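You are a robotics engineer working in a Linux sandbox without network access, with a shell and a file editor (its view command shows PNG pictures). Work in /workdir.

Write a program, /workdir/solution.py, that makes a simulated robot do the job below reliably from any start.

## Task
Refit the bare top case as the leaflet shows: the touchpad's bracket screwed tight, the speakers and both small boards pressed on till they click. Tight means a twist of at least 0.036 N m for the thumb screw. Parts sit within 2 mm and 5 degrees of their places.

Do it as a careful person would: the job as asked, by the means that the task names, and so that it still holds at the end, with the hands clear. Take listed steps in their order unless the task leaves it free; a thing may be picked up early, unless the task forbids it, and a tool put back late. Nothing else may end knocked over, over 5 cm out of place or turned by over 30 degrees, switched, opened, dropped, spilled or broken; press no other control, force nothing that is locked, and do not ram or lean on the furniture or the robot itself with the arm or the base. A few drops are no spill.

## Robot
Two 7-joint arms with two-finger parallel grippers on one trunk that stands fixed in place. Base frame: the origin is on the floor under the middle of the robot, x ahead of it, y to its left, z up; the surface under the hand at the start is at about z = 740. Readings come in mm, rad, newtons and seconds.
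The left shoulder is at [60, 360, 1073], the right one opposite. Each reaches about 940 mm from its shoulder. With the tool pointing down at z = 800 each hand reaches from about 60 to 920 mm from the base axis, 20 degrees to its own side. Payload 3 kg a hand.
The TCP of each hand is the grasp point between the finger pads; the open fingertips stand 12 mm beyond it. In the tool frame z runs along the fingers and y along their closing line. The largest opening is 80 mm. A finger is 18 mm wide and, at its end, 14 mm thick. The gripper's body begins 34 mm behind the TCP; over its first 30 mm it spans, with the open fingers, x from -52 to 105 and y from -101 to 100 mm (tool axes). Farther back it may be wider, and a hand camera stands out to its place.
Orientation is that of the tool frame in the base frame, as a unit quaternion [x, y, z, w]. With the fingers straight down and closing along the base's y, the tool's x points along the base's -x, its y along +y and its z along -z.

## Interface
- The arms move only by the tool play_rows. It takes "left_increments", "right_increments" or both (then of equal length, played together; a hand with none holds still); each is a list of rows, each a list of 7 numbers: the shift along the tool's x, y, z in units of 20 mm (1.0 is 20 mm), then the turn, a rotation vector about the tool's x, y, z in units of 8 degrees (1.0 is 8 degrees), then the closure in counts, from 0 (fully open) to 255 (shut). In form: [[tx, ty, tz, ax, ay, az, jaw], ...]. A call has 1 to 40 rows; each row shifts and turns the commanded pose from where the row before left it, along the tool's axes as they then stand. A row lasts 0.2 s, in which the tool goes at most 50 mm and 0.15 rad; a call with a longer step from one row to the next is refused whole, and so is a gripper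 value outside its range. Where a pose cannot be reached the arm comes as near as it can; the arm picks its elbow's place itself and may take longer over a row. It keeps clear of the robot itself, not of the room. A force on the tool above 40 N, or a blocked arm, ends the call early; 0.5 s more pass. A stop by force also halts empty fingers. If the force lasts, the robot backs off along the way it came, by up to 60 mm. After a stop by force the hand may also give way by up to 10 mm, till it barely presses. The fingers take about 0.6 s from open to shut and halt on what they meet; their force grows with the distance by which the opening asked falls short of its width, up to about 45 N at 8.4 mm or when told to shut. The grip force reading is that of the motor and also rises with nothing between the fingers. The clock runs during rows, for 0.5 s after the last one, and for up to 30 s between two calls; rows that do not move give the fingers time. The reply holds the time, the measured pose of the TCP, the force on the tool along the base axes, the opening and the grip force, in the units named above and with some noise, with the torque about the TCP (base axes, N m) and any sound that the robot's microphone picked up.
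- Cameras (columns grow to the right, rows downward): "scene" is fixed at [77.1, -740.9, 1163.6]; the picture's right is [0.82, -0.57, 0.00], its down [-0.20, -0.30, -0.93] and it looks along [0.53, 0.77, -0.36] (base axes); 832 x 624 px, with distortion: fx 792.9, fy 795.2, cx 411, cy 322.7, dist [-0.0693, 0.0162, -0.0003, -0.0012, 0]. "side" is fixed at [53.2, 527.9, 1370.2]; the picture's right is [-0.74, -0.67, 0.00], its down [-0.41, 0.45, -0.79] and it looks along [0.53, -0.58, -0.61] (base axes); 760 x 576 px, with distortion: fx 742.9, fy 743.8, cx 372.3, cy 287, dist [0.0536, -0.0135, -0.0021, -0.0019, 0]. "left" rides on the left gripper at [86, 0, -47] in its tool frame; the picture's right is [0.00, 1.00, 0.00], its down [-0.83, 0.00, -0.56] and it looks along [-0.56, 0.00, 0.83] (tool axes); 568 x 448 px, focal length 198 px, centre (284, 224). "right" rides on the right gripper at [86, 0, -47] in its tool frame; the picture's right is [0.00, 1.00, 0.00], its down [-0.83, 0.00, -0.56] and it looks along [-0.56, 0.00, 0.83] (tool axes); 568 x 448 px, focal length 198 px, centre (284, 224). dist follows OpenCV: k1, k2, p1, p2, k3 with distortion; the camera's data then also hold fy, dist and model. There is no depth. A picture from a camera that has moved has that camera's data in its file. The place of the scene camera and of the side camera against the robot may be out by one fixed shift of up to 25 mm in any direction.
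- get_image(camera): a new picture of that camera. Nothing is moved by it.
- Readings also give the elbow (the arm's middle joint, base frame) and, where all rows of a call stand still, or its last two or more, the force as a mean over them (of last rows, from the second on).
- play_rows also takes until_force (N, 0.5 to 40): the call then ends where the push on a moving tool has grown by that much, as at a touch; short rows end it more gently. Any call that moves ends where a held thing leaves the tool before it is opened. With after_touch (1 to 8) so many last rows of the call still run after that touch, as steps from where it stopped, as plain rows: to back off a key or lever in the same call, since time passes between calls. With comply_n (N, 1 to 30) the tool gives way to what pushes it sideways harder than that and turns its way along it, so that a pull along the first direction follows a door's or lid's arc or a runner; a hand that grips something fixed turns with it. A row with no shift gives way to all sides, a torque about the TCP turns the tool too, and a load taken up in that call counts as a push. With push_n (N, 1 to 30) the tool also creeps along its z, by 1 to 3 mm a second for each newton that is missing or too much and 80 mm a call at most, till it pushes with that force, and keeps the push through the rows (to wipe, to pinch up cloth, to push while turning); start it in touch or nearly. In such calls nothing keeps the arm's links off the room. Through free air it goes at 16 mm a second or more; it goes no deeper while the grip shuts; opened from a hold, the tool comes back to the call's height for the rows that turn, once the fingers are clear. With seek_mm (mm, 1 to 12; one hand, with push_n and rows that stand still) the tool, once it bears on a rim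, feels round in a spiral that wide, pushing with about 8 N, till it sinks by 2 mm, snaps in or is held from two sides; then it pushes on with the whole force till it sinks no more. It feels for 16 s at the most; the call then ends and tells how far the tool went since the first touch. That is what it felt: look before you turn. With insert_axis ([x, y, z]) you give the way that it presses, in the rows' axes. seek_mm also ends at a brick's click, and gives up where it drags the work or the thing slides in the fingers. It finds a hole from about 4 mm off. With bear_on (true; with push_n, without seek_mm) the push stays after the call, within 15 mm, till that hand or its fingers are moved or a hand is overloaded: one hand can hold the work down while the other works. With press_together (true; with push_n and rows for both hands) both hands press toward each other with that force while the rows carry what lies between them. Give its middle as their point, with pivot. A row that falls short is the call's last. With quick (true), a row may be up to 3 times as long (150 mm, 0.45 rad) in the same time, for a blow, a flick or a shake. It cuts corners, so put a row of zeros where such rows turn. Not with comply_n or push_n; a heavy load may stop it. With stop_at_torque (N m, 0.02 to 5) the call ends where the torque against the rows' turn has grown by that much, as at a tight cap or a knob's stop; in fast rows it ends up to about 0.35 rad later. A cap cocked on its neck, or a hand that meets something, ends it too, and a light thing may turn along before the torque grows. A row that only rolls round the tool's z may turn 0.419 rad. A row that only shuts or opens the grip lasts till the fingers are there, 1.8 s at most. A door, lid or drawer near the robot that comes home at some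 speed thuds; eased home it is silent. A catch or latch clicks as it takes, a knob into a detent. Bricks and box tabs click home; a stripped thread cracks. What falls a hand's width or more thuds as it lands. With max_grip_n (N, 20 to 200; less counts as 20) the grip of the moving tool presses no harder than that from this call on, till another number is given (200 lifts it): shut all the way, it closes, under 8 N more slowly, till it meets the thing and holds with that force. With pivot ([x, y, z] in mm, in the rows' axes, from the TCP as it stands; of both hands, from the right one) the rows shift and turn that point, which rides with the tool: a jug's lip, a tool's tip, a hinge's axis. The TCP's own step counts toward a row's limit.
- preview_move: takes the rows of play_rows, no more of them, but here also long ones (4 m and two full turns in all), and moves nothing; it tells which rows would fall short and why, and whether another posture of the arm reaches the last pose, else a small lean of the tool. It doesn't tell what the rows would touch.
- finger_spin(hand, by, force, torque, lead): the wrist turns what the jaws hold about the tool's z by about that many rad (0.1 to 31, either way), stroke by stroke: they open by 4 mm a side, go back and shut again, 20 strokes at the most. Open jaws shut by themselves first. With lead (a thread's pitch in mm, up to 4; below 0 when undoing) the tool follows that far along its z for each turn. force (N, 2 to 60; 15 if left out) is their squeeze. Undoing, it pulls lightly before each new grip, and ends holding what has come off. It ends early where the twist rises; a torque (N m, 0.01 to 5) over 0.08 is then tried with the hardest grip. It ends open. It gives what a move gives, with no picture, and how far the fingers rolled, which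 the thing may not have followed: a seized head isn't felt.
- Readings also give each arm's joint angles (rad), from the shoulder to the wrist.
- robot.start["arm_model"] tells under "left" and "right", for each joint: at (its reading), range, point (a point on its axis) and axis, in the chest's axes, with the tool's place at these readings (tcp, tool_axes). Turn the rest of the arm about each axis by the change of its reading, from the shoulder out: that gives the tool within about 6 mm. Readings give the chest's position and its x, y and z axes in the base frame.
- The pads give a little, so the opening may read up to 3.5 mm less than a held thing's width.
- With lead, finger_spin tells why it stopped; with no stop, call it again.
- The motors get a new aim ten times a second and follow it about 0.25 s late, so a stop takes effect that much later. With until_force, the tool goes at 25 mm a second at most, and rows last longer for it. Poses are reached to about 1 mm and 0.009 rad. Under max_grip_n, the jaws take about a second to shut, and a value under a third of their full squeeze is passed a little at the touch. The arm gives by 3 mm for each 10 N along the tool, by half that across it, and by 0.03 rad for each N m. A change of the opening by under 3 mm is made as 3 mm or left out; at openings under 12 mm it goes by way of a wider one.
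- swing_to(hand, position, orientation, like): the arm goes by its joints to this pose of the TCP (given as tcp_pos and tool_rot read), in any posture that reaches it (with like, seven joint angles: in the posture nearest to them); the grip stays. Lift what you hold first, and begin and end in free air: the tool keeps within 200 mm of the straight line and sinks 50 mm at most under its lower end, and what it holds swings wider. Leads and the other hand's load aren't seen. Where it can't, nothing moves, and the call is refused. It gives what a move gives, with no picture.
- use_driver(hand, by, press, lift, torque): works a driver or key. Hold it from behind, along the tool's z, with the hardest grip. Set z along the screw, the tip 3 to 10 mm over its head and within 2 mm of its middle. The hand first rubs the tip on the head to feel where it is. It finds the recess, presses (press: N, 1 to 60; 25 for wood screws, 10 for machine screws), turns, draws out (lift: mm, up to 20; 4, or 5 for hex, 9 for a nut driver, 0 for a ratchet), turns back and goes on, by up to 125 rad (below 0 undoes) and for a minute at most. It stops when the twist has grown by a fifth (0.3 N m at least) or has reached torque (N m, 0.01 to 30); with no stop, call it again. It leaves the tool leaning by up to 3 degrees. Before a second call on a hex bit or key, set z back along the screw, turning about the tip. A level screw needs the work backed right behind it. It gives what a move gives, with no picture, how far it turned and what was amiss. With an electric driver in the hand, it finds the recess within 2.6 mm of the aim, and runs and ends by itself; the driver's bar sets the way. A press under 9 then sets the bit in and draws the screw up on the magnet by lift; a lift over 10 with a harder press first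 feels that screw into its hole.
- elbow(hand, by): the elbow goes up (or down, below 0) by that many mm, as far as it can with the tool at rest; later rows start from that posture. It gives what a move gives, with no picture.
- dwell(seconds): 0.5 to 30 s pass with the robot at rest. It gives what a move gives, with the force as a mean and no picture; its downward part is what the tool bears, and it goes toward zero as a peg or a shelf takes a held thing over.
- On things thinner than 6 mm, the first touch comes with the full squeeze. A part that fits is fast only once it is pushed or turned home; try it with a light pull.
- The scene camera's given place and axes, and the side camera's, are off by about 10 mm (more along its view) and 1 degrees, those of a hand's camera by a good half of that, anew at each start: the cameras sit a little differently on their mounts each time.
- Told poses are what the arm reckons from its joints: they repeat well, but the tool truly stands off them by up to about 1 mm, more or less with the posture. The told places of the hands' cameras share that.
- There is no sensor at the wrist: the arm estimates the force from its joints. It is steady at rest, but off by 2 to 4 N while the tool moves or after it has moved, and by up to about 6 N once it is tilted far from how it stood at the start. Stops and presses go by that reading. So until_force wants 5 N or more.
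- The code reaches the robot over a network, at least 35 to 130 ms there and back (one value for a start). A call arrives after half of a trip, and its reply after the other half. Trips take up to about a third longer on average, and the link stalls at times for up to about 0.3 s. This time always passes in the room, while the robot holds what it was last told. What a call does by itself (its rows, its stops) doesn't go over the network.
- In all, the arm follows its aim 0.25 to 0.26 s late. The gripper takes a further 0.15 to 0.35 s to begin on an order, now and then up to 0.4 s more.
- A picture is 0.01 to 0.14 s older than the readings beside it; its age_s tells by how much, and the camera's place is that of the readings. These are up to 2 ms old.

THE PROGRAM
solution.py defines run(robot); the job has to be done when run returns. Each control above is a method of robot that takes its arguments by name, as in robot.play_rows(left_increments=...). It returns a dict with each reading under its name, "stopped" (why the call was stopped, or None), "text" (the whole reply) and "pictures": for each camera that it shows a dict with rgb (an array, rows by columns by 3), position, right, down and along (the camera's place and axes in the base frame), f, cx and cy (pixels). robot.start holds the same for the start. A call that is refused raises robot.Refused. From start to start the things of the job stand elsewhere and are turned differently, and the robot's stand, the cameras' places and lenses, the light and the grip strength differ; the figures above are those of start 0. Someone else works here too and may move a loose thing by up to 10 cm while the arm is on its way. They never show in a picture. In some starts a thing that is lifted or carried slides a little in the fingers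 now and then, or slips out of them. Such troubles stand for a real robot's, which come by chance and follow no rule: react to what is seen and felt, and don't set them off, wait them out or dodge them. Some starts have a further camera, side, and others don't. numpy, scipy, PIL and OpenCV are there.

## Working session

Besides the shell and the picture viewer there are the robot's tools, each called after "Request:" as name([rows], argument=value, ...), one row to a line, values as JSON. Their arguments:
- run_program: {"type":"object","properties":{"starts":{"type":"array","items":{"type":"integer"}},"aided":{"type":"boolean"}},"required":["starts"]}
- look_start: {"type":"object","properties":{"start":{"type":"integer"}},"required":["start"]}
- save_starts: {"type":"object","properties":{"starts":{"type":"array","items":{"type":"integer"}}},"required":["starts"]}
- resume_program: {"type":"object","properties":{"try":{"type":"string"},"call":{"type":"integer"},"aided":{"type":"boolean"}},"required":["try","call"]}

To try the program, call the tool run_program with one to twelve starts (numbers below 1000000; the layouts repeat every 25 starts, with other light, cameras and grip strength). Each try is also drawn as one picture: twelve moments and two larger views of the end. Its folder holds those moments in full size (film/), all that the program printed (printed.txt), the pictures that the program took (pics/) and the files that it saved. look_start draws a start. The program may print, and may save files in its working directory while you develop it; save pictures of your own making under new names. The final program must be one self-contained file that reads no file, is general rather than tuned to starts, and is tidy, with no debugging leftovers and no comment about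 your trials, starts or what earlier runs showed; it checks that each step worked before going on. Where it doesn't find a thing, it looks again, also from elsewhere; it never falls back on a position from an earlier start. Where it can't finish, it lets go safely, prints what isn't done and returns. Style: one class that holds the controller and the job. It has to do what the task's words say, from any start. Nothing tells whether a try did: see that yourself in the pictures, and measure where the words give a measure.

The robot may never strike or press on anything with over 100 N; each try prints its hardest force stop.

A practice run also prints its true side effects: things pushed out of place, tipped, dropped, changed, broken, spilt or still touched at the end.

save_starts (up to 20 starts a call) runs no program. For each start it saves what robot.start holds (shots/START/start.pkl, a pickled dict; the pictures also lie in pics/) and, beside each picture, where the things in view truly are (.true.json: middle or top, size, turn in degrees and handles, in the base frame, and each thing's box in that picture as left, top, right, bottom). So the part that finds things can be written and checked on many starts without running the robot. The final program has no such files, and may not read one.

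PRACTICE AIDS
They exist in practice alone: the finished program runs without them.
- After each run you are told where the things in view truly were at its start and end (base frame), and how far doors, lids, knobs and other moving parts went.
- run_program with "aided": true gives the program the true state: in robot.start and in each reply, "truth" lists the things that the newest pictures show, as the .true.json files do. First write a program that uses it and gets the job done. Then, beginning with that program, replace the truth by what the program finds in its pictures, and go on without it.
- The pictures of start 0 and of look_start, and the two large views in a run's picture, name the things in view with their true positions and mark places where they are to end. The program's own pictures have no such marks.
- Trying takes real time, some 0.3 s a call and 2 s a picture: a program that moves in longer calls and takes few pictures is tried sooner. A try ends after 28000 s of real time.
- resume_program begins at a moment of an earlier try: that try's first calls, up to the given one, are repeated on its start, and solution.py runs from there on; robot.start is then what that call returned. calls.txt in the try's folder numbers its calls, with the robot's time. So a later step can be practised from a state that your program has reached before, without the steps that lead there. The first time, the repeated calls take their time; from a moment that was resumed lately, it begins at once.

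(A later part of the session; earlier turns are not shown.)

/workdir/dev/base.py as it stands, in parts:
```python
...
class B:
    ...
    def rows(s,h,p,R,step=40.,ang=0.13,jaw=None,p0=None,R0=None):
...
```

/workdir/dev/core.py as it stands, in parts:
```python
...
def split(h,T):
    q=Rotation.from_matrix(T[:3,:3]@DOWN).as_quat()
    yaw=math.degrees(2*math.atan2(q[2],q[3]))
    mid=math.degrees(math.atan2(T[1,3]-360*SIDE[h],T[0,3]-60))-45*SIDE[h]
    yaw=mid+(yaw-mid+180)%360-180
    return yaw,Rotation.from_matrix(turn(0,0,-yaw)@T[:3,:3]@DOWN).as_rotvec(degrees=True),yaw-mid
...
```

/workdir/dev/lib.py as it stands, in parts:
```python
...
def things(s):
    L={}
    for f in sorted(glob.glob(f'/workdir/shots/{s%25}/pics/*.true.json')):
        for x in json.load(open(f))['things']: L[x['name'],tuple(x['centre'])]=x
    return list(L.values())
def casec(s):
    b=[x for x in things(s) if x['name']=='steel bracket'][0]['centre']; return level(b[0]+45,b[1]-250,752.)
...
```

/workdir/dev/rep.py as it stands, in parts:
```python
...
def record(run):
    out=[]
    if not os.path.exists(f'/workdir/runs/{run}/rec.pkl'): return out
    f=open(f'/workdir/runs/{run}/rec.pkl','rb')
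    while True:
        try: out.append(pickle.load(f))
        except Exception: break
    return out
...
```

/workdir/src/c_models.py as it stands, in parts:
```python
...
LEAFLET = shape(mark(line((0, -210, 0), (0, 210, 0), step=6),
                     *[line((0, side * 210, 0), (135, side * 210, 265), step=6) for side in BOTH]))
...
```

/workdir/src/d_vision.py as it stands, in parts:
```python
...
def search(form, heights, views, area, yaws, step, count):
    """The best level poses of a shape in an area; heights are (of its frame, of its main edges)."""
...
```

```bash
cd /workdir; sed -n 400,436p src/f_class.py; cat dev/lib.py; python - <<'E'
import glob,re,collections
c=collections.defaultdict(lambda:[0,0]); rows=[]
for f in glob.glob('runs/015_*/log.txt'):
    for l in open(f):
        if 'RESULT' in l:
            p=l.split(); R,G,h,dz,sup,n,post=p[2],p[3],p[4],float(p[6]),float(p[8]),p[9],int(p[10])
            rows.append((f,R,G,dz,sup,n,post))
            for k in (R,G,R+G,'dz%.1f'%(round(dz*2)/2)): c[k][0]+=post!=0; c[k][1]+=1
for k in sorted(c): print(k,c[k])
print([ (r[0][9:16],r[1],r[5]) for r in rows if r[6]])
E
grep MISHAP runs/015_*/log.txt; grep "40 N" runs/015_*/log.txt | cut -c1-300
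```

```text
        """How high a screw's head stands over the case's floor at a hole; infinite if none does."""
        _, views = self.close_views(hand, (self.case @ hole)[:3, 3], 2)
        self.refit_case(views)
        found, support = best_of(fit(SCREW_HEAD, raised(self.case @ hole, lift), views, (0.5, 0.5, 1, 0.1, 0.1, 0.1), (2, 1.5, 1.5))
                                 for lift in (-3, -2, -1, 0, 1))
        return (inverse(self.case) @ found)[2, 3] if support > 0.4 else np.inf

    def refit_case(self, views):
        """Measure the case anew; what is fitted to it goes along."""
        found, support = fit(CASE, self.case, views, (1.5, 1.5, 0.6, 0.02, 0.02, 0.3), (4, 3, 2, 1.5, 1.5), self.things)
        if support < 0.45:
            raise RuntimeError("the case is not where it was")
        for thing in self.things:
            if thing.done:
                thing.pose = found @ inverse(self.case) @ thing.pose
        self.case = found

    def refit_grip(self, view):
        """Measure how the held thing sits in the fingers, where it may have slid."""
        thing, tool = self.held, self.told(self.held.hand)
        guess, axes = tool @ inverse(thing.grip.tool), np.abs(thing.grip.tool[:3, :3])
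        fits = []
        for shift, angle, reaches in ((0.3, 0.3, (1.5, 1.5)), (3, 5, (8, 6, 4, 3, 2, 1.5, 1.5))):
            spread = np.r_[axes @ (shift, 0.1, shift), axes @ (0.2, angle, 0.2)]
            fits.append(fit(thing.form, guess, [view], spread, reaches))
        slid = fits[1][1] > fits[0][1] + 0.1
        if max(fits[0][1], fits[1][1]) < 0.3 or slid and thing.form is SCREW:
            raise RuntimeError("it has slid in the fingers")
        thing.pose = fits[int(slid)][0]
        thing.grip.tool = inverse(thing.pose) @ tool

    def look(self, hand):
        picture = self.robot.get_image(camera=hand)["pictures"][hand]
        return view_of(picture, self.told(hand)[:3, 3], self.width(hand), self.mount.get(hand, np.eye(4)))

    # ------------------------------------------------------------ planning

import pickle,glob,json,sys,time,os
for f in ('a_geometry','b_shapes','c_models','d_vision','e_grips','f_class'): exec(open(f'/workdir/src/{f}.py').read())
np.set_printoptions(suppress=True,linewidth=200,precision=2)
def load(f,mount=np.eye(4)):
    d=pickle.load(open(f,'rb')); h=list(d['pictures'])[0]; p=d['pictures'][h]
    v=view_of(p,d['told'][:3,3],d['width'],d.get('mount',mount)); v.hand=h; v.name=f.split('/')[-1][:-4]; v.rgb=p['rgb']; v.truth=d.get('truth'); return v
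def things(s):
    L={}
    for f in sorted(glob.glob(f'/workdir/shots/{s%25}/pics/*.true.json')):
        for x in json.load(open(f))['things']: L[x['name'],tuple(x['centre'])]=x
    return list(L.values())
def casec(s):
    b=[x for x in things(s) if x['name']=='steel bracket'][0]['centre']; return level(b[0]+45,b[1]-250,752.)
def overlay(v,form,T,s=4,m=12,blockers=(),txt=''):
    P,u,n=visible(v,form,inverse(v.camera)@T,blockers)
    if len(u)<3: return np.zeros((0,0,3),np.uint8)
    a=np.clip(u.min(0)-m,0,[567,447]).astype(int); b=np.clip(u.max(0)+m,0,[567,447]).astype(int)
    if s<0: s=max(1,min(8,int(-s/max(b-a))))
    im=cv2.resize(v.rgb[a[1]:b[1],a[0]:b[0],::-1],None,fx=s,fy=s,interpolation=cv2.INTER_CUBIC)
    for q in u-a: cv2.circle(im,(int(round((q[0]+.5)*s-.5)),int(round((q[1]+.5)*s-.5))),1,(0,255,255),-1)
    im=im[::-1,::-1].copy(); cv2.putText(im,txt or v.name,(3,14),0,0.5,(0,0,255),1); return im
def tile(ims,out='/workdir/pics/a.png',W=1990):
    rows=[];cur=[];w=0
    for i in ims:
        if i.size==0: continue
        i=i[:,:W]
        if w+i.shape[1]>W: rows.append(cur);cur=[];w=0
        cur.append(i);w+=i.shape[1]
    rows.append(cur); R=[]
    for r in rows:
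        H=max(i.shape[0] for i in r); x=np.hstack([cv2.copyMakeBorder(i,0,H-i.shape[0],0,0,0) for i in r]); R.append(cv2.copyMakeBorder(x,0,2,0,W-x.shape[1],0))
    cv2.imwrite(out,np.vstack(R))
G20 [9, 71]
G200 [16, 69]
R0 [7, 35]
R0G20 [3, 21]
R0G200 [4, 14]
R1 [2, 35]
R1G20 [2, 17]
R1G200 [0, 18]
R2 [11, 36]
R2G20 [4, 17]
R2G200 [7, 19]
R3 [5, 34]
R3G20 [0, 16]
R3G200 [5, 18]
dz-0.5 [0, 10]
dz0.0 [1, 34]
dz0.5 [10, 61]
dz1.0 [11, 32]
dz1.5 [3, 3]
[('start23', 'R2', 'n324'), ('start23', 'R0', 'n378'), ('start23', 'R0', 'n478'), ('start6/', 'R2', 'n189'), ('start6/', 'R3', 'n313'), ('start6/', 'R1', 'n365'), ('start13', 'R3', 'n142'), ('start13', 'R0', 'n172'), ('start13', 'R2', 'n223'), ('start7/', 'R3', 'n239'), ('start7/', 'R1', 'n383'), ('start5/', 'R3', 'n71'), ('start5/', 'R2', 'n235'), ('start5/', 'R2', 'n336'), ('start5/', 'R2', 'n435'), ('start2/', 'R3', 'n159'), ('start2/', 'R2', 'n333'), ('start14', 'R2', 'n182'), ('start17', 'R0', 'n94'), ('start17', 'R2', 'n144'), ('start3/', 'R2', 'n95'), ('start3/', 'R0', 'n244'), ('start24', 'R0', 'n179'), ('start24', 'R2', 'n332'), ('start24', 'R0', 'n406')]
runs/015_start24/log.txt: 319.2 MISHAP it has slipped out of the fingers
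runs/015_start24/log.txt: 634.7 MISHAP it has slipped out of the fingers
runs/015_start6/log.txt: 421.5  #302 r 3 <-176.2 -149.5 12.6 y75.0 t0.1> w 8.5 F [1.0, 1.6, 0.6]  stopped in row 2 (right hand): the force on the tool passed its limit at 40 N (the readings are from after the stop); the commanded pose is now the measured one
```

```bash
cd /workdir; grep -n -B42 "RESULT R1 G20 right dz 0.5 sup 0.56 n365" runs/015_start6/log.txt | cut -c1-170 | head -30;  grep -n -B22 -A8 "#302" runs/015_start6/log.txt | cut -c1-170; grep -B12 MISHAP runs/015_start24/log.txt | cut -c1-170
```

```text
577- 484.6  recognise -> <-175.7 -149.7 2.6 y0.1 t0.2> 
578- 484.6 RESULT R0 G20 right dz 0.4 sup 0.64 n341 0 moved 0.2
579- 484.6 plan screw<-175.7 -149.7 2.6 y0.1 t0.2> [24] [10] -> plan(right c1.0 w9.6 <-150.0 30.0 3.7 y90.0 t0.0>) 
580- 484.6 #348 r 1 <-198.8 -188.8 42.0 y60.2 t0.3> w 79.8 F [2.1, -0.6, 0.5] max_grip_n=20 
581- 485.8 pick screw<-175.7 -149.7 2.6 y0.1 t0.2> plan(right c1.0 w9.6 <-150.0 30.0 3.7 y90.0 t0.0>)
582- 485.8  #349 r 4 <-176.6 -149.5 38.2 y75.3 t0.2> w 49.9 F [1.3, -1.0, -0.8]  
583- 487.2  #350 image right
584- 487.2  confirm screw<-175.7 -149.7 2.6 y0.1 t0.2> .
585- 487.2   fit screw <-175.7 -149.7 2.6 y0.1 t0.2> [4] [1.  1.  1.  0.1 0.1 0.1] [4] [10] -> [<-175.8 -149.7 2.5 y0.1 t0.2> 0.73] 
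586- 487.2   fit screw <-175.8 -149.7 2.5 y0.1 t0.2> [.] [6] [1.50 1.50] [10] -> [<-175.8 -149.6 2.5 y0.1 t0.2> 0.77] 
587- 487.2  come_down right <-175.8 -149.7 13.1 y75.1 t0.2>
588- 487.2   settle right <-175.8 -149.7 23.1 y75.1 t0.2>
589- 487.2    #351 r 3 <-176.5 -149.4 22.7 y75.3 t0.2> w 13.8 F [1.4, -0.8, -0.1]  
590- 488.5    #352 r 1 <-175.7 -149.8 22.8 y75.3 t0.0> w 13.8 F [0.5, -0.1, 0.1]  
591- 489.2   #353 r 5 <-175.2 -149.7 14.1 y75.3 t0.2> w 13.8 F [2.0, -0.3, 1.2] until_force=6 
592- 490.8   #354 r 2 <-175.3 -149.8 12.9 y75.3 t0.0> w 13.8 F [0.5, 0.0, 0.4] until_force=6 
593- 491.7  #355 r 3 <-175.3 -149.8 12.4 y75.3 t0.0> w 8.7 F [1.6, 0.4, -0.5]  
594- 493.7  lift right
595- 493.7   #356 r 4 <-175.6 -149.7 24.5 y75.3 t0.2> w 8.7 F [-0.5, -0.8, 1.3] until_force=15 
596- 495.1   #357 r 2 <-175.4 -149.7 37.4 y75.3 t0.0> w 8.7 F [2.0, -0.9, -0.6]  
597- 496.1 #358 r 12 <-150.5 30.4 39.0 y90.1 t0.2> w 8.7 F [1.1, 0.1, 0.7]  
598- 499.1 #359 image right
599- 499.1 fit screw <-150.5 30.5 28.6 y90.1 t0.2> [.] [0.1 0.3 1.5 0.1 0.1 0.1] [4] -> [<-150.5 30.5 29.1 y90.1 t0.2> 0.56] 
600- 499.1 #360 r 3 <-150.9 30.0 18.8 y90.1 t0.2> w 8.7 F [0.7, -0.6, 1.1]  
601- 500.2 #361 r 8 <-151.3 29.7 12.5 y90.1 t0.2> w 8.7 F [0.9, -0.6, 0.9] until_force=6 stopped in row 6 (right hand): FORCE
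602- 502.0 #362 r 3 <-151.3 29.7 12.5 y90.1 t0.3> w 11.7 F [0.9, -0.7, 0.7]  
603- 503.1 #363 image right
604- 503.1 #364 r 3 <-151.3 29.7 12.5 y90.1 t0.2> w 17.7 F [1.1, -0.7, 0.5]  
605- 504.7 #365 r 4 <-150.8 29.7 37.7 y90.1 t0.2> w 17.7 F [1.8, -0.6, -0.1]  
606- 506.1 examine screw<-151.3 29.7 2.1 y90.1 t0.2> right
483- 407.1  #291 r 18 <-222.6 -150.4 42.8 y179.9 t0.4> w 80.0 F [0.3, 1.5, -0.2]  
484- 411.3  #292 image right
485- 411.3  #293 r 10 <-154.3 -189.5 42.7 y119.9 t0.3> w 80.0 F [2.1, 0.3, -0.3]  
486- 413.9  #294 image right
487- 413.9  recognise screw<-176.3 -150.2 2.6 y60.3 t0.2>
488- 413.9   fit_screw [. . .] [497.79 -80.56 754.52] [.] -> [<-176.0 -150.2 2.9 y0.1 t0.2> 0.99] 
489- 413.9  recognise -> <-176.0 -150.2 2.9 y0.1 t0.2> 
490- 413.9 RESULT R2 G20 right dz 0.6 sup 0.61 n288 0 moved 0.3
491- 413.9 plan screw<-176.0 -150.2 2.9 y0.1 t0.2> [24] [10] -> plan(right c0.6 w9.6 <-150.0 -90.0 3.7 y0.0 t0.0>) 
492- 413.9 #295 r 1 <-154.4 -189.5 42.8 y120.0 t0.3> w 80.0 F [2.3, 0.6, -0.1] max_grip_n=200 
493- 415.1 pick screw<-176.0 -150.2 2.9 y0.1 t0.2> plan(right c0.6 w9.6 <-150.0 -90.0 3.7 y0.0 t0.0>)
494- 415.1  #296 r 8 <-176.7 -150.1 38.5 y75.1 t0.2> w 13.8 F [1.3, 0.4, 1.3]  
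495- 417.2  #297 image right
496- 417.2  confirm screw<-176.0 -150.2 2.9 y0.1 t0.2> .
497- 417.2   fit screw <-176.0 -150.2 2.9 y0.1 t0.2> [4] [1.  1.  1.  0.1 0.1 0.1] [4] [10] -> [<-176.1 -150.2 2.6 y0.1 t0.2> 0.78] 
498- 417.2   fit screw <-176.1 -150.2 2.6 y0.1 t0.2> [.] [6] [1.50 1.50] [10] -> [<-176.2 -150.2 2.6 y0.1 t0.2> 0.74] 
499- 417.2  come_down right <-176.1 -150.3 13.2 y75.1 t0.2>
500- 417.2   settle right <-176.1 -150.3 23.2 y75.1 t0.2>
501- 417.2    #298 r 3 <-176.7 -150.6 23.5 y75.2 t0.2> w 13.8 F [0.9, -0.8, 1.0]  
502- 418.5    #299 r 1 <-176.7 -150.7 23.6 y75.2 t0.2> w 13.8 F [0.8, -0.8, 1.2]  
503- 419.2    #300 r 1 <-176.4 -149.3 23.7 y75.2 t0.2> w 13.8 F [0.5, 1.1, 0.5]  
504- 419.9   #301 r 5 <-176.0 -149.7 12.6 y75.0 t0.2> w 13.8 F [0.9, -1.6, -0.1] until_force=6 
505: 421.5  #302 r 3 <-176.2 -149.5 12.6 y75.0 t0.1> w 8.5 F [1.0, 1.6, 0.6]  stopped in row 2 (right hand): the force on the tool passed its limit at 40 N (the readings 
506- 422.8  lift right
507- 422.8   #303 r 4 <-176.2 -149.6 24.8 y75.0 t0.2> w 8.5 F [0.6, -0.1, -0.2] until_force=15 
508- 424.1   #304 r 2 <-176.2 -149.8 37.5 y75.2 t0.2> w 8.5 F [1.3, 0.3, -0.5]  
509- 425.1 #305 r 12 <-149.7 -89.8 38.7 y0.5 t0.1> w 8.7 F [0.6, -0.6, -0.2]  
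510- 428.1 #306 image right
511- 428.1 fit screw <-150.2 -89.7 28.7 y0.5 t0.2> [.] [0.1 0.3 1.5 0.1 0.1 0.1] [4] -> [<-150.2 -89.8 29.4 y0.5 t0.2> 0.82] 
512- 428.1 #307 r 3 <-149.8 -89.7 19.1 y-0.1 t0.1> w 8.7 F [1.7, 0.6, 0.3]  
513- 429.3 #308 r 8 <-149.5 -89.7 12.7 y-0.1 t0.1> w 8.5 F [2.5, -0.2, 1.0] until_force=6 stopped in row 6 (right hand): FORCE
 308.0   fit screw <-38.0 -163.1 3.3 y-0.0 t0.1> [.] [6] [1.50 1.50] [9] -> [<-38.0 -163.1 3.3 y-0.0 t0.1> 0.81] 
 308.0  come_down right <-38.0 -163.1 13.9 y90.0 t0.1>
 308.0   settle right <-38.0 -163.1 23.9 y90.0 t0.1>
 308.0    #195 r 3 <-37.4 -162.9 23.5 y90.0 t0.2> w 13.9 F [-1.2, -0.4, 0.4]  
 310.0    #196 r 1 <-38.2 -162.4 23.6 y90.0 t0.2> w 13.9 F [-1.9, -0.8, 0.5]  
 311.5    #197 r 1 <-38.0 -163.8 24.7 y90.0 t0.2> w 13.9 F [-0.5, -1.0, 1.2]  
 312.3   #198 r 6 <-37.9 -163.1 13.9 y90.0 t0.2> w 13.9 F [-0.5, 0.1, 0.1] until_force=6 
 314.1  #199 r 3 <-37.9 -163.1 13.9 y90.0 t0.2> w 8.6 F [-0.5, 0.2, 0.1]  
 315.6  lift right
 315.6   #200 r 4 <-38.1 -163.1 25.6 y90.0 t0.2> w 8.6 F [-0.2, 0.3, 1.3] until_force=15 
 317.0   #201 r 2 <-38.2 -163.5 38.5 y90.1 t0.0> w 8.6 F [-0.6, -1.0, 0.3]  
 317.9 #202 r 17 <-66.0 -107.2 50.1 y90.0 t0.1> w 0.0 F [0.2, -1.6, -0.3]  stopped in row 5 (right hand): the held thing left the tool; the commanded pose is now the meas
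 319.2 MISHAP it has slipped out of the fingers
--
 619.6  hand_over 
 619.6   #423 l 11 <-149.8 91.9 112.8 y-90.0 t0.3> w 1.4 F [0.2, -1.2, 0.5]  
 622.6   #424 r 20 <-149.6 9.3 104.8 y-89.8 t90.4> w 24.2 F [3.4, -4.9, 4.6]  
 627.2   settle right <-149.8 59.0 104.1 y-90.4 t89.9>
 627.2    #425 r 6 <-149.9 59.5 104.8 y-89.7 t90.3> w 24.2 F [3.5, -4.2, 3.9]  
 628.9    #426 r 1 <-149.9 59.3 104.7 y-89.7 t90.3> w 24.2 F [3.5, -4.2, 3.9]  
 629.7    #427 r 1 <-149.9 59.3 104.7 y-89.7 t90.3> w 24.2 F [3.5, -4.2, 3.9]  
 630.4   #428 r 5 <-149.7 68.8 103.9 y-89.7 t90.3> w 24.2 F [4.3, -6.2, 4.7] until_force=6 
 632.0   #429 r 3 <-149.7 68.6 103.9 y-89.8 t90.3> w 8.4 F [4.1, -6.5, 5.0]  
 633.5   #430 l 3 <-149.8 91.9 112.9 y-89.8 t0.3> w 20.4 F [0.5, -0.2, 0.2]  heard: thud | stopped in row 2 (right hand): the held thing left the tool; the commanded pose
 634.7  hand_over !! RuntimeError('it has slipped out of the fingers')
 634.7 set_aside !! RuntimeError('it has slipped out of the fingers')
 634.7 MISHAP it has slipped out of the fingers
```

```bash
cd /workdir; ls runs/015_start24 runs/015_start24/film; cd dev; python - <<'E'
from rep import *
R=record('015_start24')
for n in (429,430): 
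    r=R[n][2]; print(n,R[n][0],r['left_grip_width'],r['right_grip_width'],r['left_gripper_force'],r['right_gripper_force']); 
print(R[430][2]['text'])
print(casec(24)[:3,3])
E
grep -n "max_grip" ../runs/015_start24/log.txt | cut -c1-150 | tail -4; sed -n '/#408/,/#423/p' ../runs/015_start24/log.txt | cut -c1-170
```

```text
runs/015_start24:
calls.txt
film
film.png
log.txt
pics
printed.txt
solution.py

runs/015_start24/film:
00_0s.png
01_27s.png
02_77s.png
03_112s.png
04_144s.png
05_186s.png
06_236s.png
07_294s.png
08_367s.png
09_481s.png
10_594s.png
11_705s.png
515: 435.0 #292 r 1 <-154.1 81.0 42.9 y119.7 t0.2> w 79.7 F [-1.9, 0.7, 1.4] max_grip_n=20 
553: 465.4 #316 r 1 <-176.7 0.9 42.8 y-160.2 t0.3> w 79.9 F [-1.3, -0.3, 0.0] max_grip_n=200 
639: 548.3 #367 l 1 <-209.2 148.1 42.8 y-40.0 t0.3> w 79.7 F [2.1, -0.9, -1.8] max_grip_n=200 
676: 577.0 #390 l 1 <-195.5 38.3 43.1 y-59.9 t0.3> w 79.9 F [-0.1, -0.3, -1.0] max_grip_n=20 
 598.1  #408 image left
 598.1  #409 l 18 <-215.8 103.8 42.8 y-160.0 t0.2> w 79.9 F [0.6, 0.6, -1.0]  
 602.4  #410 image left
 602.4  #411 l 10 <-165.7 163.1 42.5 y-100.0 t0.3> w 79.9 F [0.9, -2.7, -1.4]  
 605.0  #412 image left
 605.0  recognise screw<-174.0 119.4 3.0 y-30.3 t0.3>
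 605.0   fit_screw [. . .] [400.86  39.75 755.05] [.] -> [<-180.2 115.4 0.6 y-12.9 t89.9> 0.24] 
 605.0   screw_spots [. . .] [4] 2 screw<-174.0 119.4 3.0 y-30.3 t0.3> -> [[390.86  37.25 753.73] [390.86  35.75 753.73]] 
 605.0   fit_screw [. . .] [390.86  37.25 753.73] [.] -> [<-183.7 116.6 1.0 y-159.3 t90.1> 0.71] 
 605.0   fit_screw [. . .] [390.86  35.75 753.73] [.] -> [<-183.8 116.5 1.1 y-167.9 t90.1> 0.71] 
 605.0  recognise -> <-183.7 116.6 1.0 y-159.3 t90.1> 
 605.0 RESULT R0 G20 left dz 1.2 sup 0.75 n406 90 moved 10.1
 605.0 set_aside screw<-183.7 116.6 1.0 y-159.3 t90.1>
 605.0  plan screw<-183.7 116.6 1.0 y-159.3 t90.1> [.] -> plan(left c1.9 w2.3 None) 
 605.0  pick screw<-183.7 116.6 1.0 y-159.3 t90.1> plan(left c1.9 w2.3 None)
 605.0   #413 l 10 <-172.4 120.5 34.3 y-159.5 t0.1> w 7.7 F [0.4, -0.5, -0.4]  
 609.6   #414 image left
 609.6   confirm screw<-183.7 116.6 1.0 y-159.3 t90.1> .
 609.6    fit screw <-183.7 116.6 1.0 y-159.3 t90.1> [4] [1.  1.  1.  3.1 0.1 0.1] [4] [9] -> [<-183.7 116.6 0.9 y-160.5 t90.1> 0.68] 
 609.6    fit screw <-183.7 116.6 0.9 y-160.5 t90.1> [.] [6] [1.50 1.50] [9] -> [<-183.8 116.7 0.9 y-160.5 t90.1> 0.77] 
 609.6   come_down left <-170.5 121.3 9.7 y-160.6 t0.1>
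 609.6    settle left <-170.5 121.3 19.7 y-160.6 t0.1>
 609.6     #415 l 3 <-169.9 120.6 19.7 y-160.4 t0.1> w 7.7 F [0.8, 0.3, -1.0]  
 610.9     #416 l 1 <-169.8 122.1 19.6 y-160.4 t0.2> w 7.7 F [1.0, 0.4, -1.5]  
 611.6     #417 l 1 <-170.5 121.2 19.7 y-160.4 t0.1> w 7.7 F [1.2, 0.0, -1.2]  
 612.4    #418 l 5 <-170.5 121.3 9.7 y-160.4 t0.2> w 7.7 F [1.0, -1.0, -0.5] until_force=6 
 613.9   #419 l 4 <-172.9 120.0 9.8 y-160.4 t0.1> w 7.7 F [1.2, -1.6, 0.1]  
 615.3   #420 l 3 <-173.0 120.0 9.8 y-160.4 t0.1> w 1.4 F [1.2, -1.6, 0.1]  
 617.3   lift left
 617.3    #421 l 4 <-172.8 120.2 21.2 y-160.4 t0.2> w 1.4 F [2.3, 0.1, -0.6] until_force=15 
 618.7    #422 l 2 <-172.7 120.9 34.1 y-160.4 t0.1> w 1.4 F [1.6, -1.3, -1.3]  
 619.6  hand_over 
 619.6   #423 l 11 <-149.8 91.9 112.8 y-90.0 t0.3> w 1.4 F [0.2, -1.2, 0.5]  Traceback (most recent call last):
  File "<stdin>", line 4, in <module>
IndexError: list index out of range
```

```bash
cd /workdir; cat runs/015_start6/printed.txt | head -5; grep -i -h "hardest" -r runs/01[45]*/calls.txt runs/01[45]*/printed.txt | head; cd dev; python - <<'E'
from lib import *
import re
print([ (x['name'],x.get('turn')) for x in things(3)])
for nm in ('speaker','support'):
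    print(nm,[[x.get('turn') for x in things(s) if nm in x['name']] for s in range(25)])
for d in sorted(glob.glob('/workdir/runs/015_*')):
    s=int(d.split('start')[1]); L=open(d+'/log.txt').read().split('\n'); C=casec(s)
    lf=[x for x in things(s) if 'leaflet' in x['name']]
    fits=sorted([(float(m[2]),m[1]) for l in L if (m:=re.search(r'fit LEAFLET .*-> \[(<.*>) ([\d.]+)\]',l))],reverse=True)
    print(s,[ (np.array(x['centre'])-C[:3,3]).round().tolist()+[x.get('turn')] for x in lf][:1],fits[:3])
    print('   cal',[m[1] for l in L if (m:=re.search(r'calibrate .* ([\d.]+)\]',l))],'parts',[(m[1][:5],m[2]) for l in L if (m:=re.search(r'find_part (\w+) .* ([\d.]+)\]',l))][:8])
E
```

```text
t 645.3 clicks 0 cpu 60
[('touchpad', None), ('steel bracket', None), ('keyboard support bar', None), ('thumb screw', None), ('thumb screw', None), ('thumb screw', None), ('thumb screw', None), ('speaker', None), ('speaker', None), ('power button board', None), ('port board', None), ('blue job board', None), ('data lead', None), ('bare top case', None), ('data plug', None), ('data plug', None)]
speaker [[None, None], [None, None], [None, None], [None, None], [None, None], [None, None], [None, None], [None, None], [None, None], [None, None], [None, None], [None, None], [None, None], [None, None], [None, None], [None, None], [None, None], [None, None], [None, None], [None, None], [None, None], [None, None], [None, None], [None, None], [None, None]]
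support [[None], [None], [None], [None], [None], [None], [None], [None], [None], [None], [None], [None], [None], [None], [None], [None], [None], [None], [None], [None], [None], [None], [None], [None], [None]]
12 [[290.0, -108.0, 121.0, None]] [(0.67, '<194.8 -122.6 -8.3 y8.3 t0.1>'), (0.61, '<197.9 -132.0 -9.5 y8.2 t0.1>'), (0.56, '<182.0 -39.6 -7.9 y8.3 t0.1>')]
   cal ['0.86', '0.67'] parts [('brack', '0.85'), ('touch', '0.67'), ('speak', '0.79'), ('speak', '0.73'), ('port', '0.72'), ('bar', '0.79'), ('power', '0.72')]
13 [[289.0, -17.0, 121.0, None]] [(0.6, '<195.6 -10.7 -8.2 y-3.9 t0.1>'), (0.59, '<136.7 -46.6 -8.1 y-0.1 t0.2>'), (0.56, '<136.6 -73.3 -8.1 y-0.0 t0.2>')]
   cal ['0.90', '0.83'] parts [('brack', '0.90'), ('touch', '0.73'), ('speak', '0.87'), ('speak', '0.77'), ('port', '0.82'), ('bar', '0.70'), ('power', '0.69')]
14 [] [(0.6, '<189.5 59.5 -9.0 y4.0 t0.2>'), (0.54, '<138.1 12.5 -10.5 y0.3 t0.2>'), (0.52, '<138.2 50.2 -10.7 y0.2 t0.2>')]
   cal ['0.77', '0.79'] parts [('brack', '0.70'), ('touch', '0.69'), ('speak', '0.76'), ('speak', '0.72'), ('port', '0.78'), ('bar', '0.71'), ('power', '0.70')]
17 [[313.0, 21.0, 121.0, None]] [(0.8, '<223.9 -22.1 -9.5 y7.7 t0.1>'), (0.8, '<221.1 7.4 -10.2 y7.6 t0.1>'), (0.69, '<208.7 93.5 -9.7 y7.6 t0.1>')]
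   cal ['0.89', '0.82'] parts [('brack', '0.87'), ('touch', '0.59'), ('speak', '0.86'), ('speak', '0.85'), ('port', '0.80'), ('bar', '0.74'), ('power', '0.74')]
2 [] [(0.75, '<211.6 15.9 -9.0 y0.6 t0.1>'), (0.66, '<132.4 35.7 -7.8 y-0.1 t0.0>'), (0.65, '<132.2 59.8 -7.6 y-0.1 t0.1>')]
   cal ['0.86', '0.86'] parts [('brack', '0.89'), ('touch', '0.64'), ('speak', '0.85'), ('speak', '0.84'), ('port', '0.85'), ('bar', '0.84'), ('power', '0.83')]
23 [] [(0.81, '<220.5 61.1 -9.0 y11.0 t0.1>'), (0.69, '<216.9 82.6 -9.5 y11.1 t0.0>'), (0.68, '<210.4 115.4 -9.4 y11.1 t0.0>')]
   cal ['0.89', '0.89'] parts [('brack', '0.87'), ('touch', '0.83'), ('speak', '0.89'), ('speak', '0.78'), ('port', '0.88'), ('bar', '0.79'), ('power', '0.88')]
24 [] [(0.88, '<213.8 -58.7 -7.6 y-0.3 t0.1>'), (0.6, '<138.5 64.1 -9.2 y-0.3 t0.1>'), (0.56, '<137.7 -72.8 -9.5 y-0.5 t0.1>')]
   cal ['0.80', '0.84'] parts [('brack', '0.88'), ('touch', '0.75'), ('speak', '0.82'), ('speak', '0.79'), ('port', '0.86'), ('bar', '0.75'), ('power', '0.81')]
3 [] [(0.8, '<212.3 94.9 -9.5 y-0.7 t0.1>'), (0.67, '<132.2 -92.6 -7.7 y-0.1 t0.1>'), (0.61, '<132.7 37.3 -7.7 y-0.1 t0.1>')]
   cal ['0.89', '0.90'] parts [('brack', '0.81'), ('touch', '0.82'), ('speak', '0.83'), ('speak', '0.82'), ('port', '0.87'), ('bar', '0.84'), ('power', '0.82')]
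5 [] [(0.84, '<192.6 2.9 -9.2 y5.6 t0.0>'), (0.68, '<186.9 64.7 -9.4 y5.4 t0.1>'), (0.56, '<138.1 12.6 -10.2 y0.8 t0.1>')]
   cal ['0.76', '0.84'] parts [('brack', '0.74'), ('touch', '0.78'), ('speak', '0.80'), ('speak', '0.78'), ('port', '0.82'), ('bar', '0.81'), ('power', '0.85')]
6 [] [(0.65, '<175.3 -95.5 -9.9 y3.8 t0.2>'), (0.55, '<180.5 -143.3 -11.4 y3.6 t0.2>'), (0.55, '<137.5 65.0 -8.0 y-0.1 t0.2>')]
   cal ['0.88', '0.84'] parts [('brack', '0.83'), ('touch', '0.59'), ('speak', '0.87'), ('speak', '0.84'), ('port', '0.81'), ('bar', '0.75'), ('power', '0.68')]
7 [] [(0.67, '<202.8 9.5 -10.3 y0.8 t0.2>'), (0.59, '<135.5 -90.0 -8.6 y0.4 t0.2>'), (0.54, '<141.4 50.7 -10.9 y0.6 t0.2>')]
   cal ['0.90', '0.87'] parts [('brack', '0.86'), ('touch', '0.82'), ('speak', '0.89'), ('speak', '0.72'), ('port', '0.87'), ('bar', '0.81'), ('power', '0.87')]
9 [] [(0.85, '<192.4 -32.9 -8.5 y4.3 t0.1>'), (0.78, '<194.1 -60.5 -8.3 y4.3 t0.1>'), (0.75, '<197.1 -99.0 -8.3 y4.3 t0.1>')]
   cal ['0.83', '0.89'] parts [('brack', '0.88'), ('touch', '0.86'), ('speak', '0.81'), ('speak', '0.80'), ('port', '0.89'), ('bar', '0.79'), ('power', '0.85')]
```

```bash
cd /workdir/dev; cat t15.py; python - <<'E'
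from lib import *
print([x for x in things(3) if x['name']=='speaker'])
E
```

```text
from t11 import *
def mk(s):
    st=pickle.load(open(f'/workdir/shots/{s}/start.pkl','rb')); r=Refit(Record(start=st)); r.case=casec(s); TT=things(s)
    for t in TT:
        if t['name'] in N:
            k=N[t['name']]; r.add(k,level(*t['centre'][:2],t['foot_top_z'][0] if not t['tilt'] else t['centre'][2]-7.5,t['yaw']+90))
        if t['name']=='thumb screw':
            a={45:46}.get(t['tilt'],t['tilt']); g=surface(r.floors(),np.array(t['centre'][:2],float))
            r.add(THUMB_SCREW,level(*t['centre'][:2],g+SCREW_HEIGHT[a],t['yaw'])@tipped(a))
    r.leaflet=Record(pose=r.case@level(185,0,BENCH),form=LEAFLET_ROOM)
    return r
def d(r,p,T):
    if not p: return 'NONE'
    G=T.pose@p.grip.spin@p.grip.tool
    return f"{p.hand[0]}{p.cost:.0f}/L{tilt(G[:3,:3]@DOWN):.0f}"
def go(r,part,seat):
    o=''
    for _ in range(3):
        p=r.plan(part,part_grips(part.kind),[(r.case@seat,0)])
        if p: part.pose=r.case@seat; part.done=True; return o+d(r,p,part)
        p=r.plan(part,part_grips(part.kind),r.free_places(part,0)); o+='>'+d(r,p,part)+'>'
        if not p: return o
        part.pose=p.target
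    return o+'FAIL'
def aside(r,sc):
    a=posture(sc.pose)
    if a in(90,180) and (p:=r.plan(sc,shank_grips(a))): o='H'+d(r,p,sc); sc.pose=r.free_places(sc,0)[0][0]; return o
    if a==46 and (p:=r.plan(sc,head_grips(a,True),r.free_places(sc,0))): o='U'+d(r,p,sc); sc.pose=p.target; return o
    p=r.plan(sc,head_grips(a),r.free_places(sc,a)); o='A'+d(r,p,sc)
    sc.pose=p.target if p else r.free_places(sc,a)[0][0]
    return o
if __name__=='__main__':
  for s in map(int,sys.argv[1:]):
    r=mk(s); o=[]; t0=time.time()
    for sc in r.loose(THUMB_SCREW):
        x,y=(inverse(r.case)@sc.pose)[:2,3]
        if -105<x<5 and abs(y)<89: o.append(aside(r,sc))
    for n,k,seat in STEPS_BEFORE_SCREWS: o.append(n[:2]+':'+go(r,r.part_for(k,level(*seat)),level(*seat)))
    for h in HOLES:
        hole=level(*h,SCREW_STARTED); sc=r.screw_for(hole); t='S:'
        for _ in range(4):
            p=posture(sc.pose)==0 and r.plan(sc,driving_grips(),[(r.case@hole,0)])
            if p: t+=d(r,p,sc); break
            t+=aside(r,sc)+'>'
        else: t+='FAIL'
        sc.pose=r.case@hole; sc.done=True; o.append(t)
    for n,k,seat in STEPS_AFTER_SCREWS: o.append(n[:3]+':'+go(r,r.part_for(k,level(*seat)),level(*seat)))
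    print(s,' '.join(o),round(time.time()-t0),flush=True)
[{'name': 'speaker', 'centre': [490.0, 220.0, 761.0], 'size': [65.0, 17.0, 10.0], 'yaw': -82.0, 'tilt': 0, 'foot_top_z': [756.0, 765.0], 'box': [378, 407, 392, 443]}, {'name': 'speaker', 'centre': [490.0, 320.0, 761.0], 'size': [65.0, 17.0, 10.0], 'yaw': -96.0, 'tilt': 0, 'foot_top_z': [756.0, 765.0], 'box': [355, 462, 379, 502]}]
```

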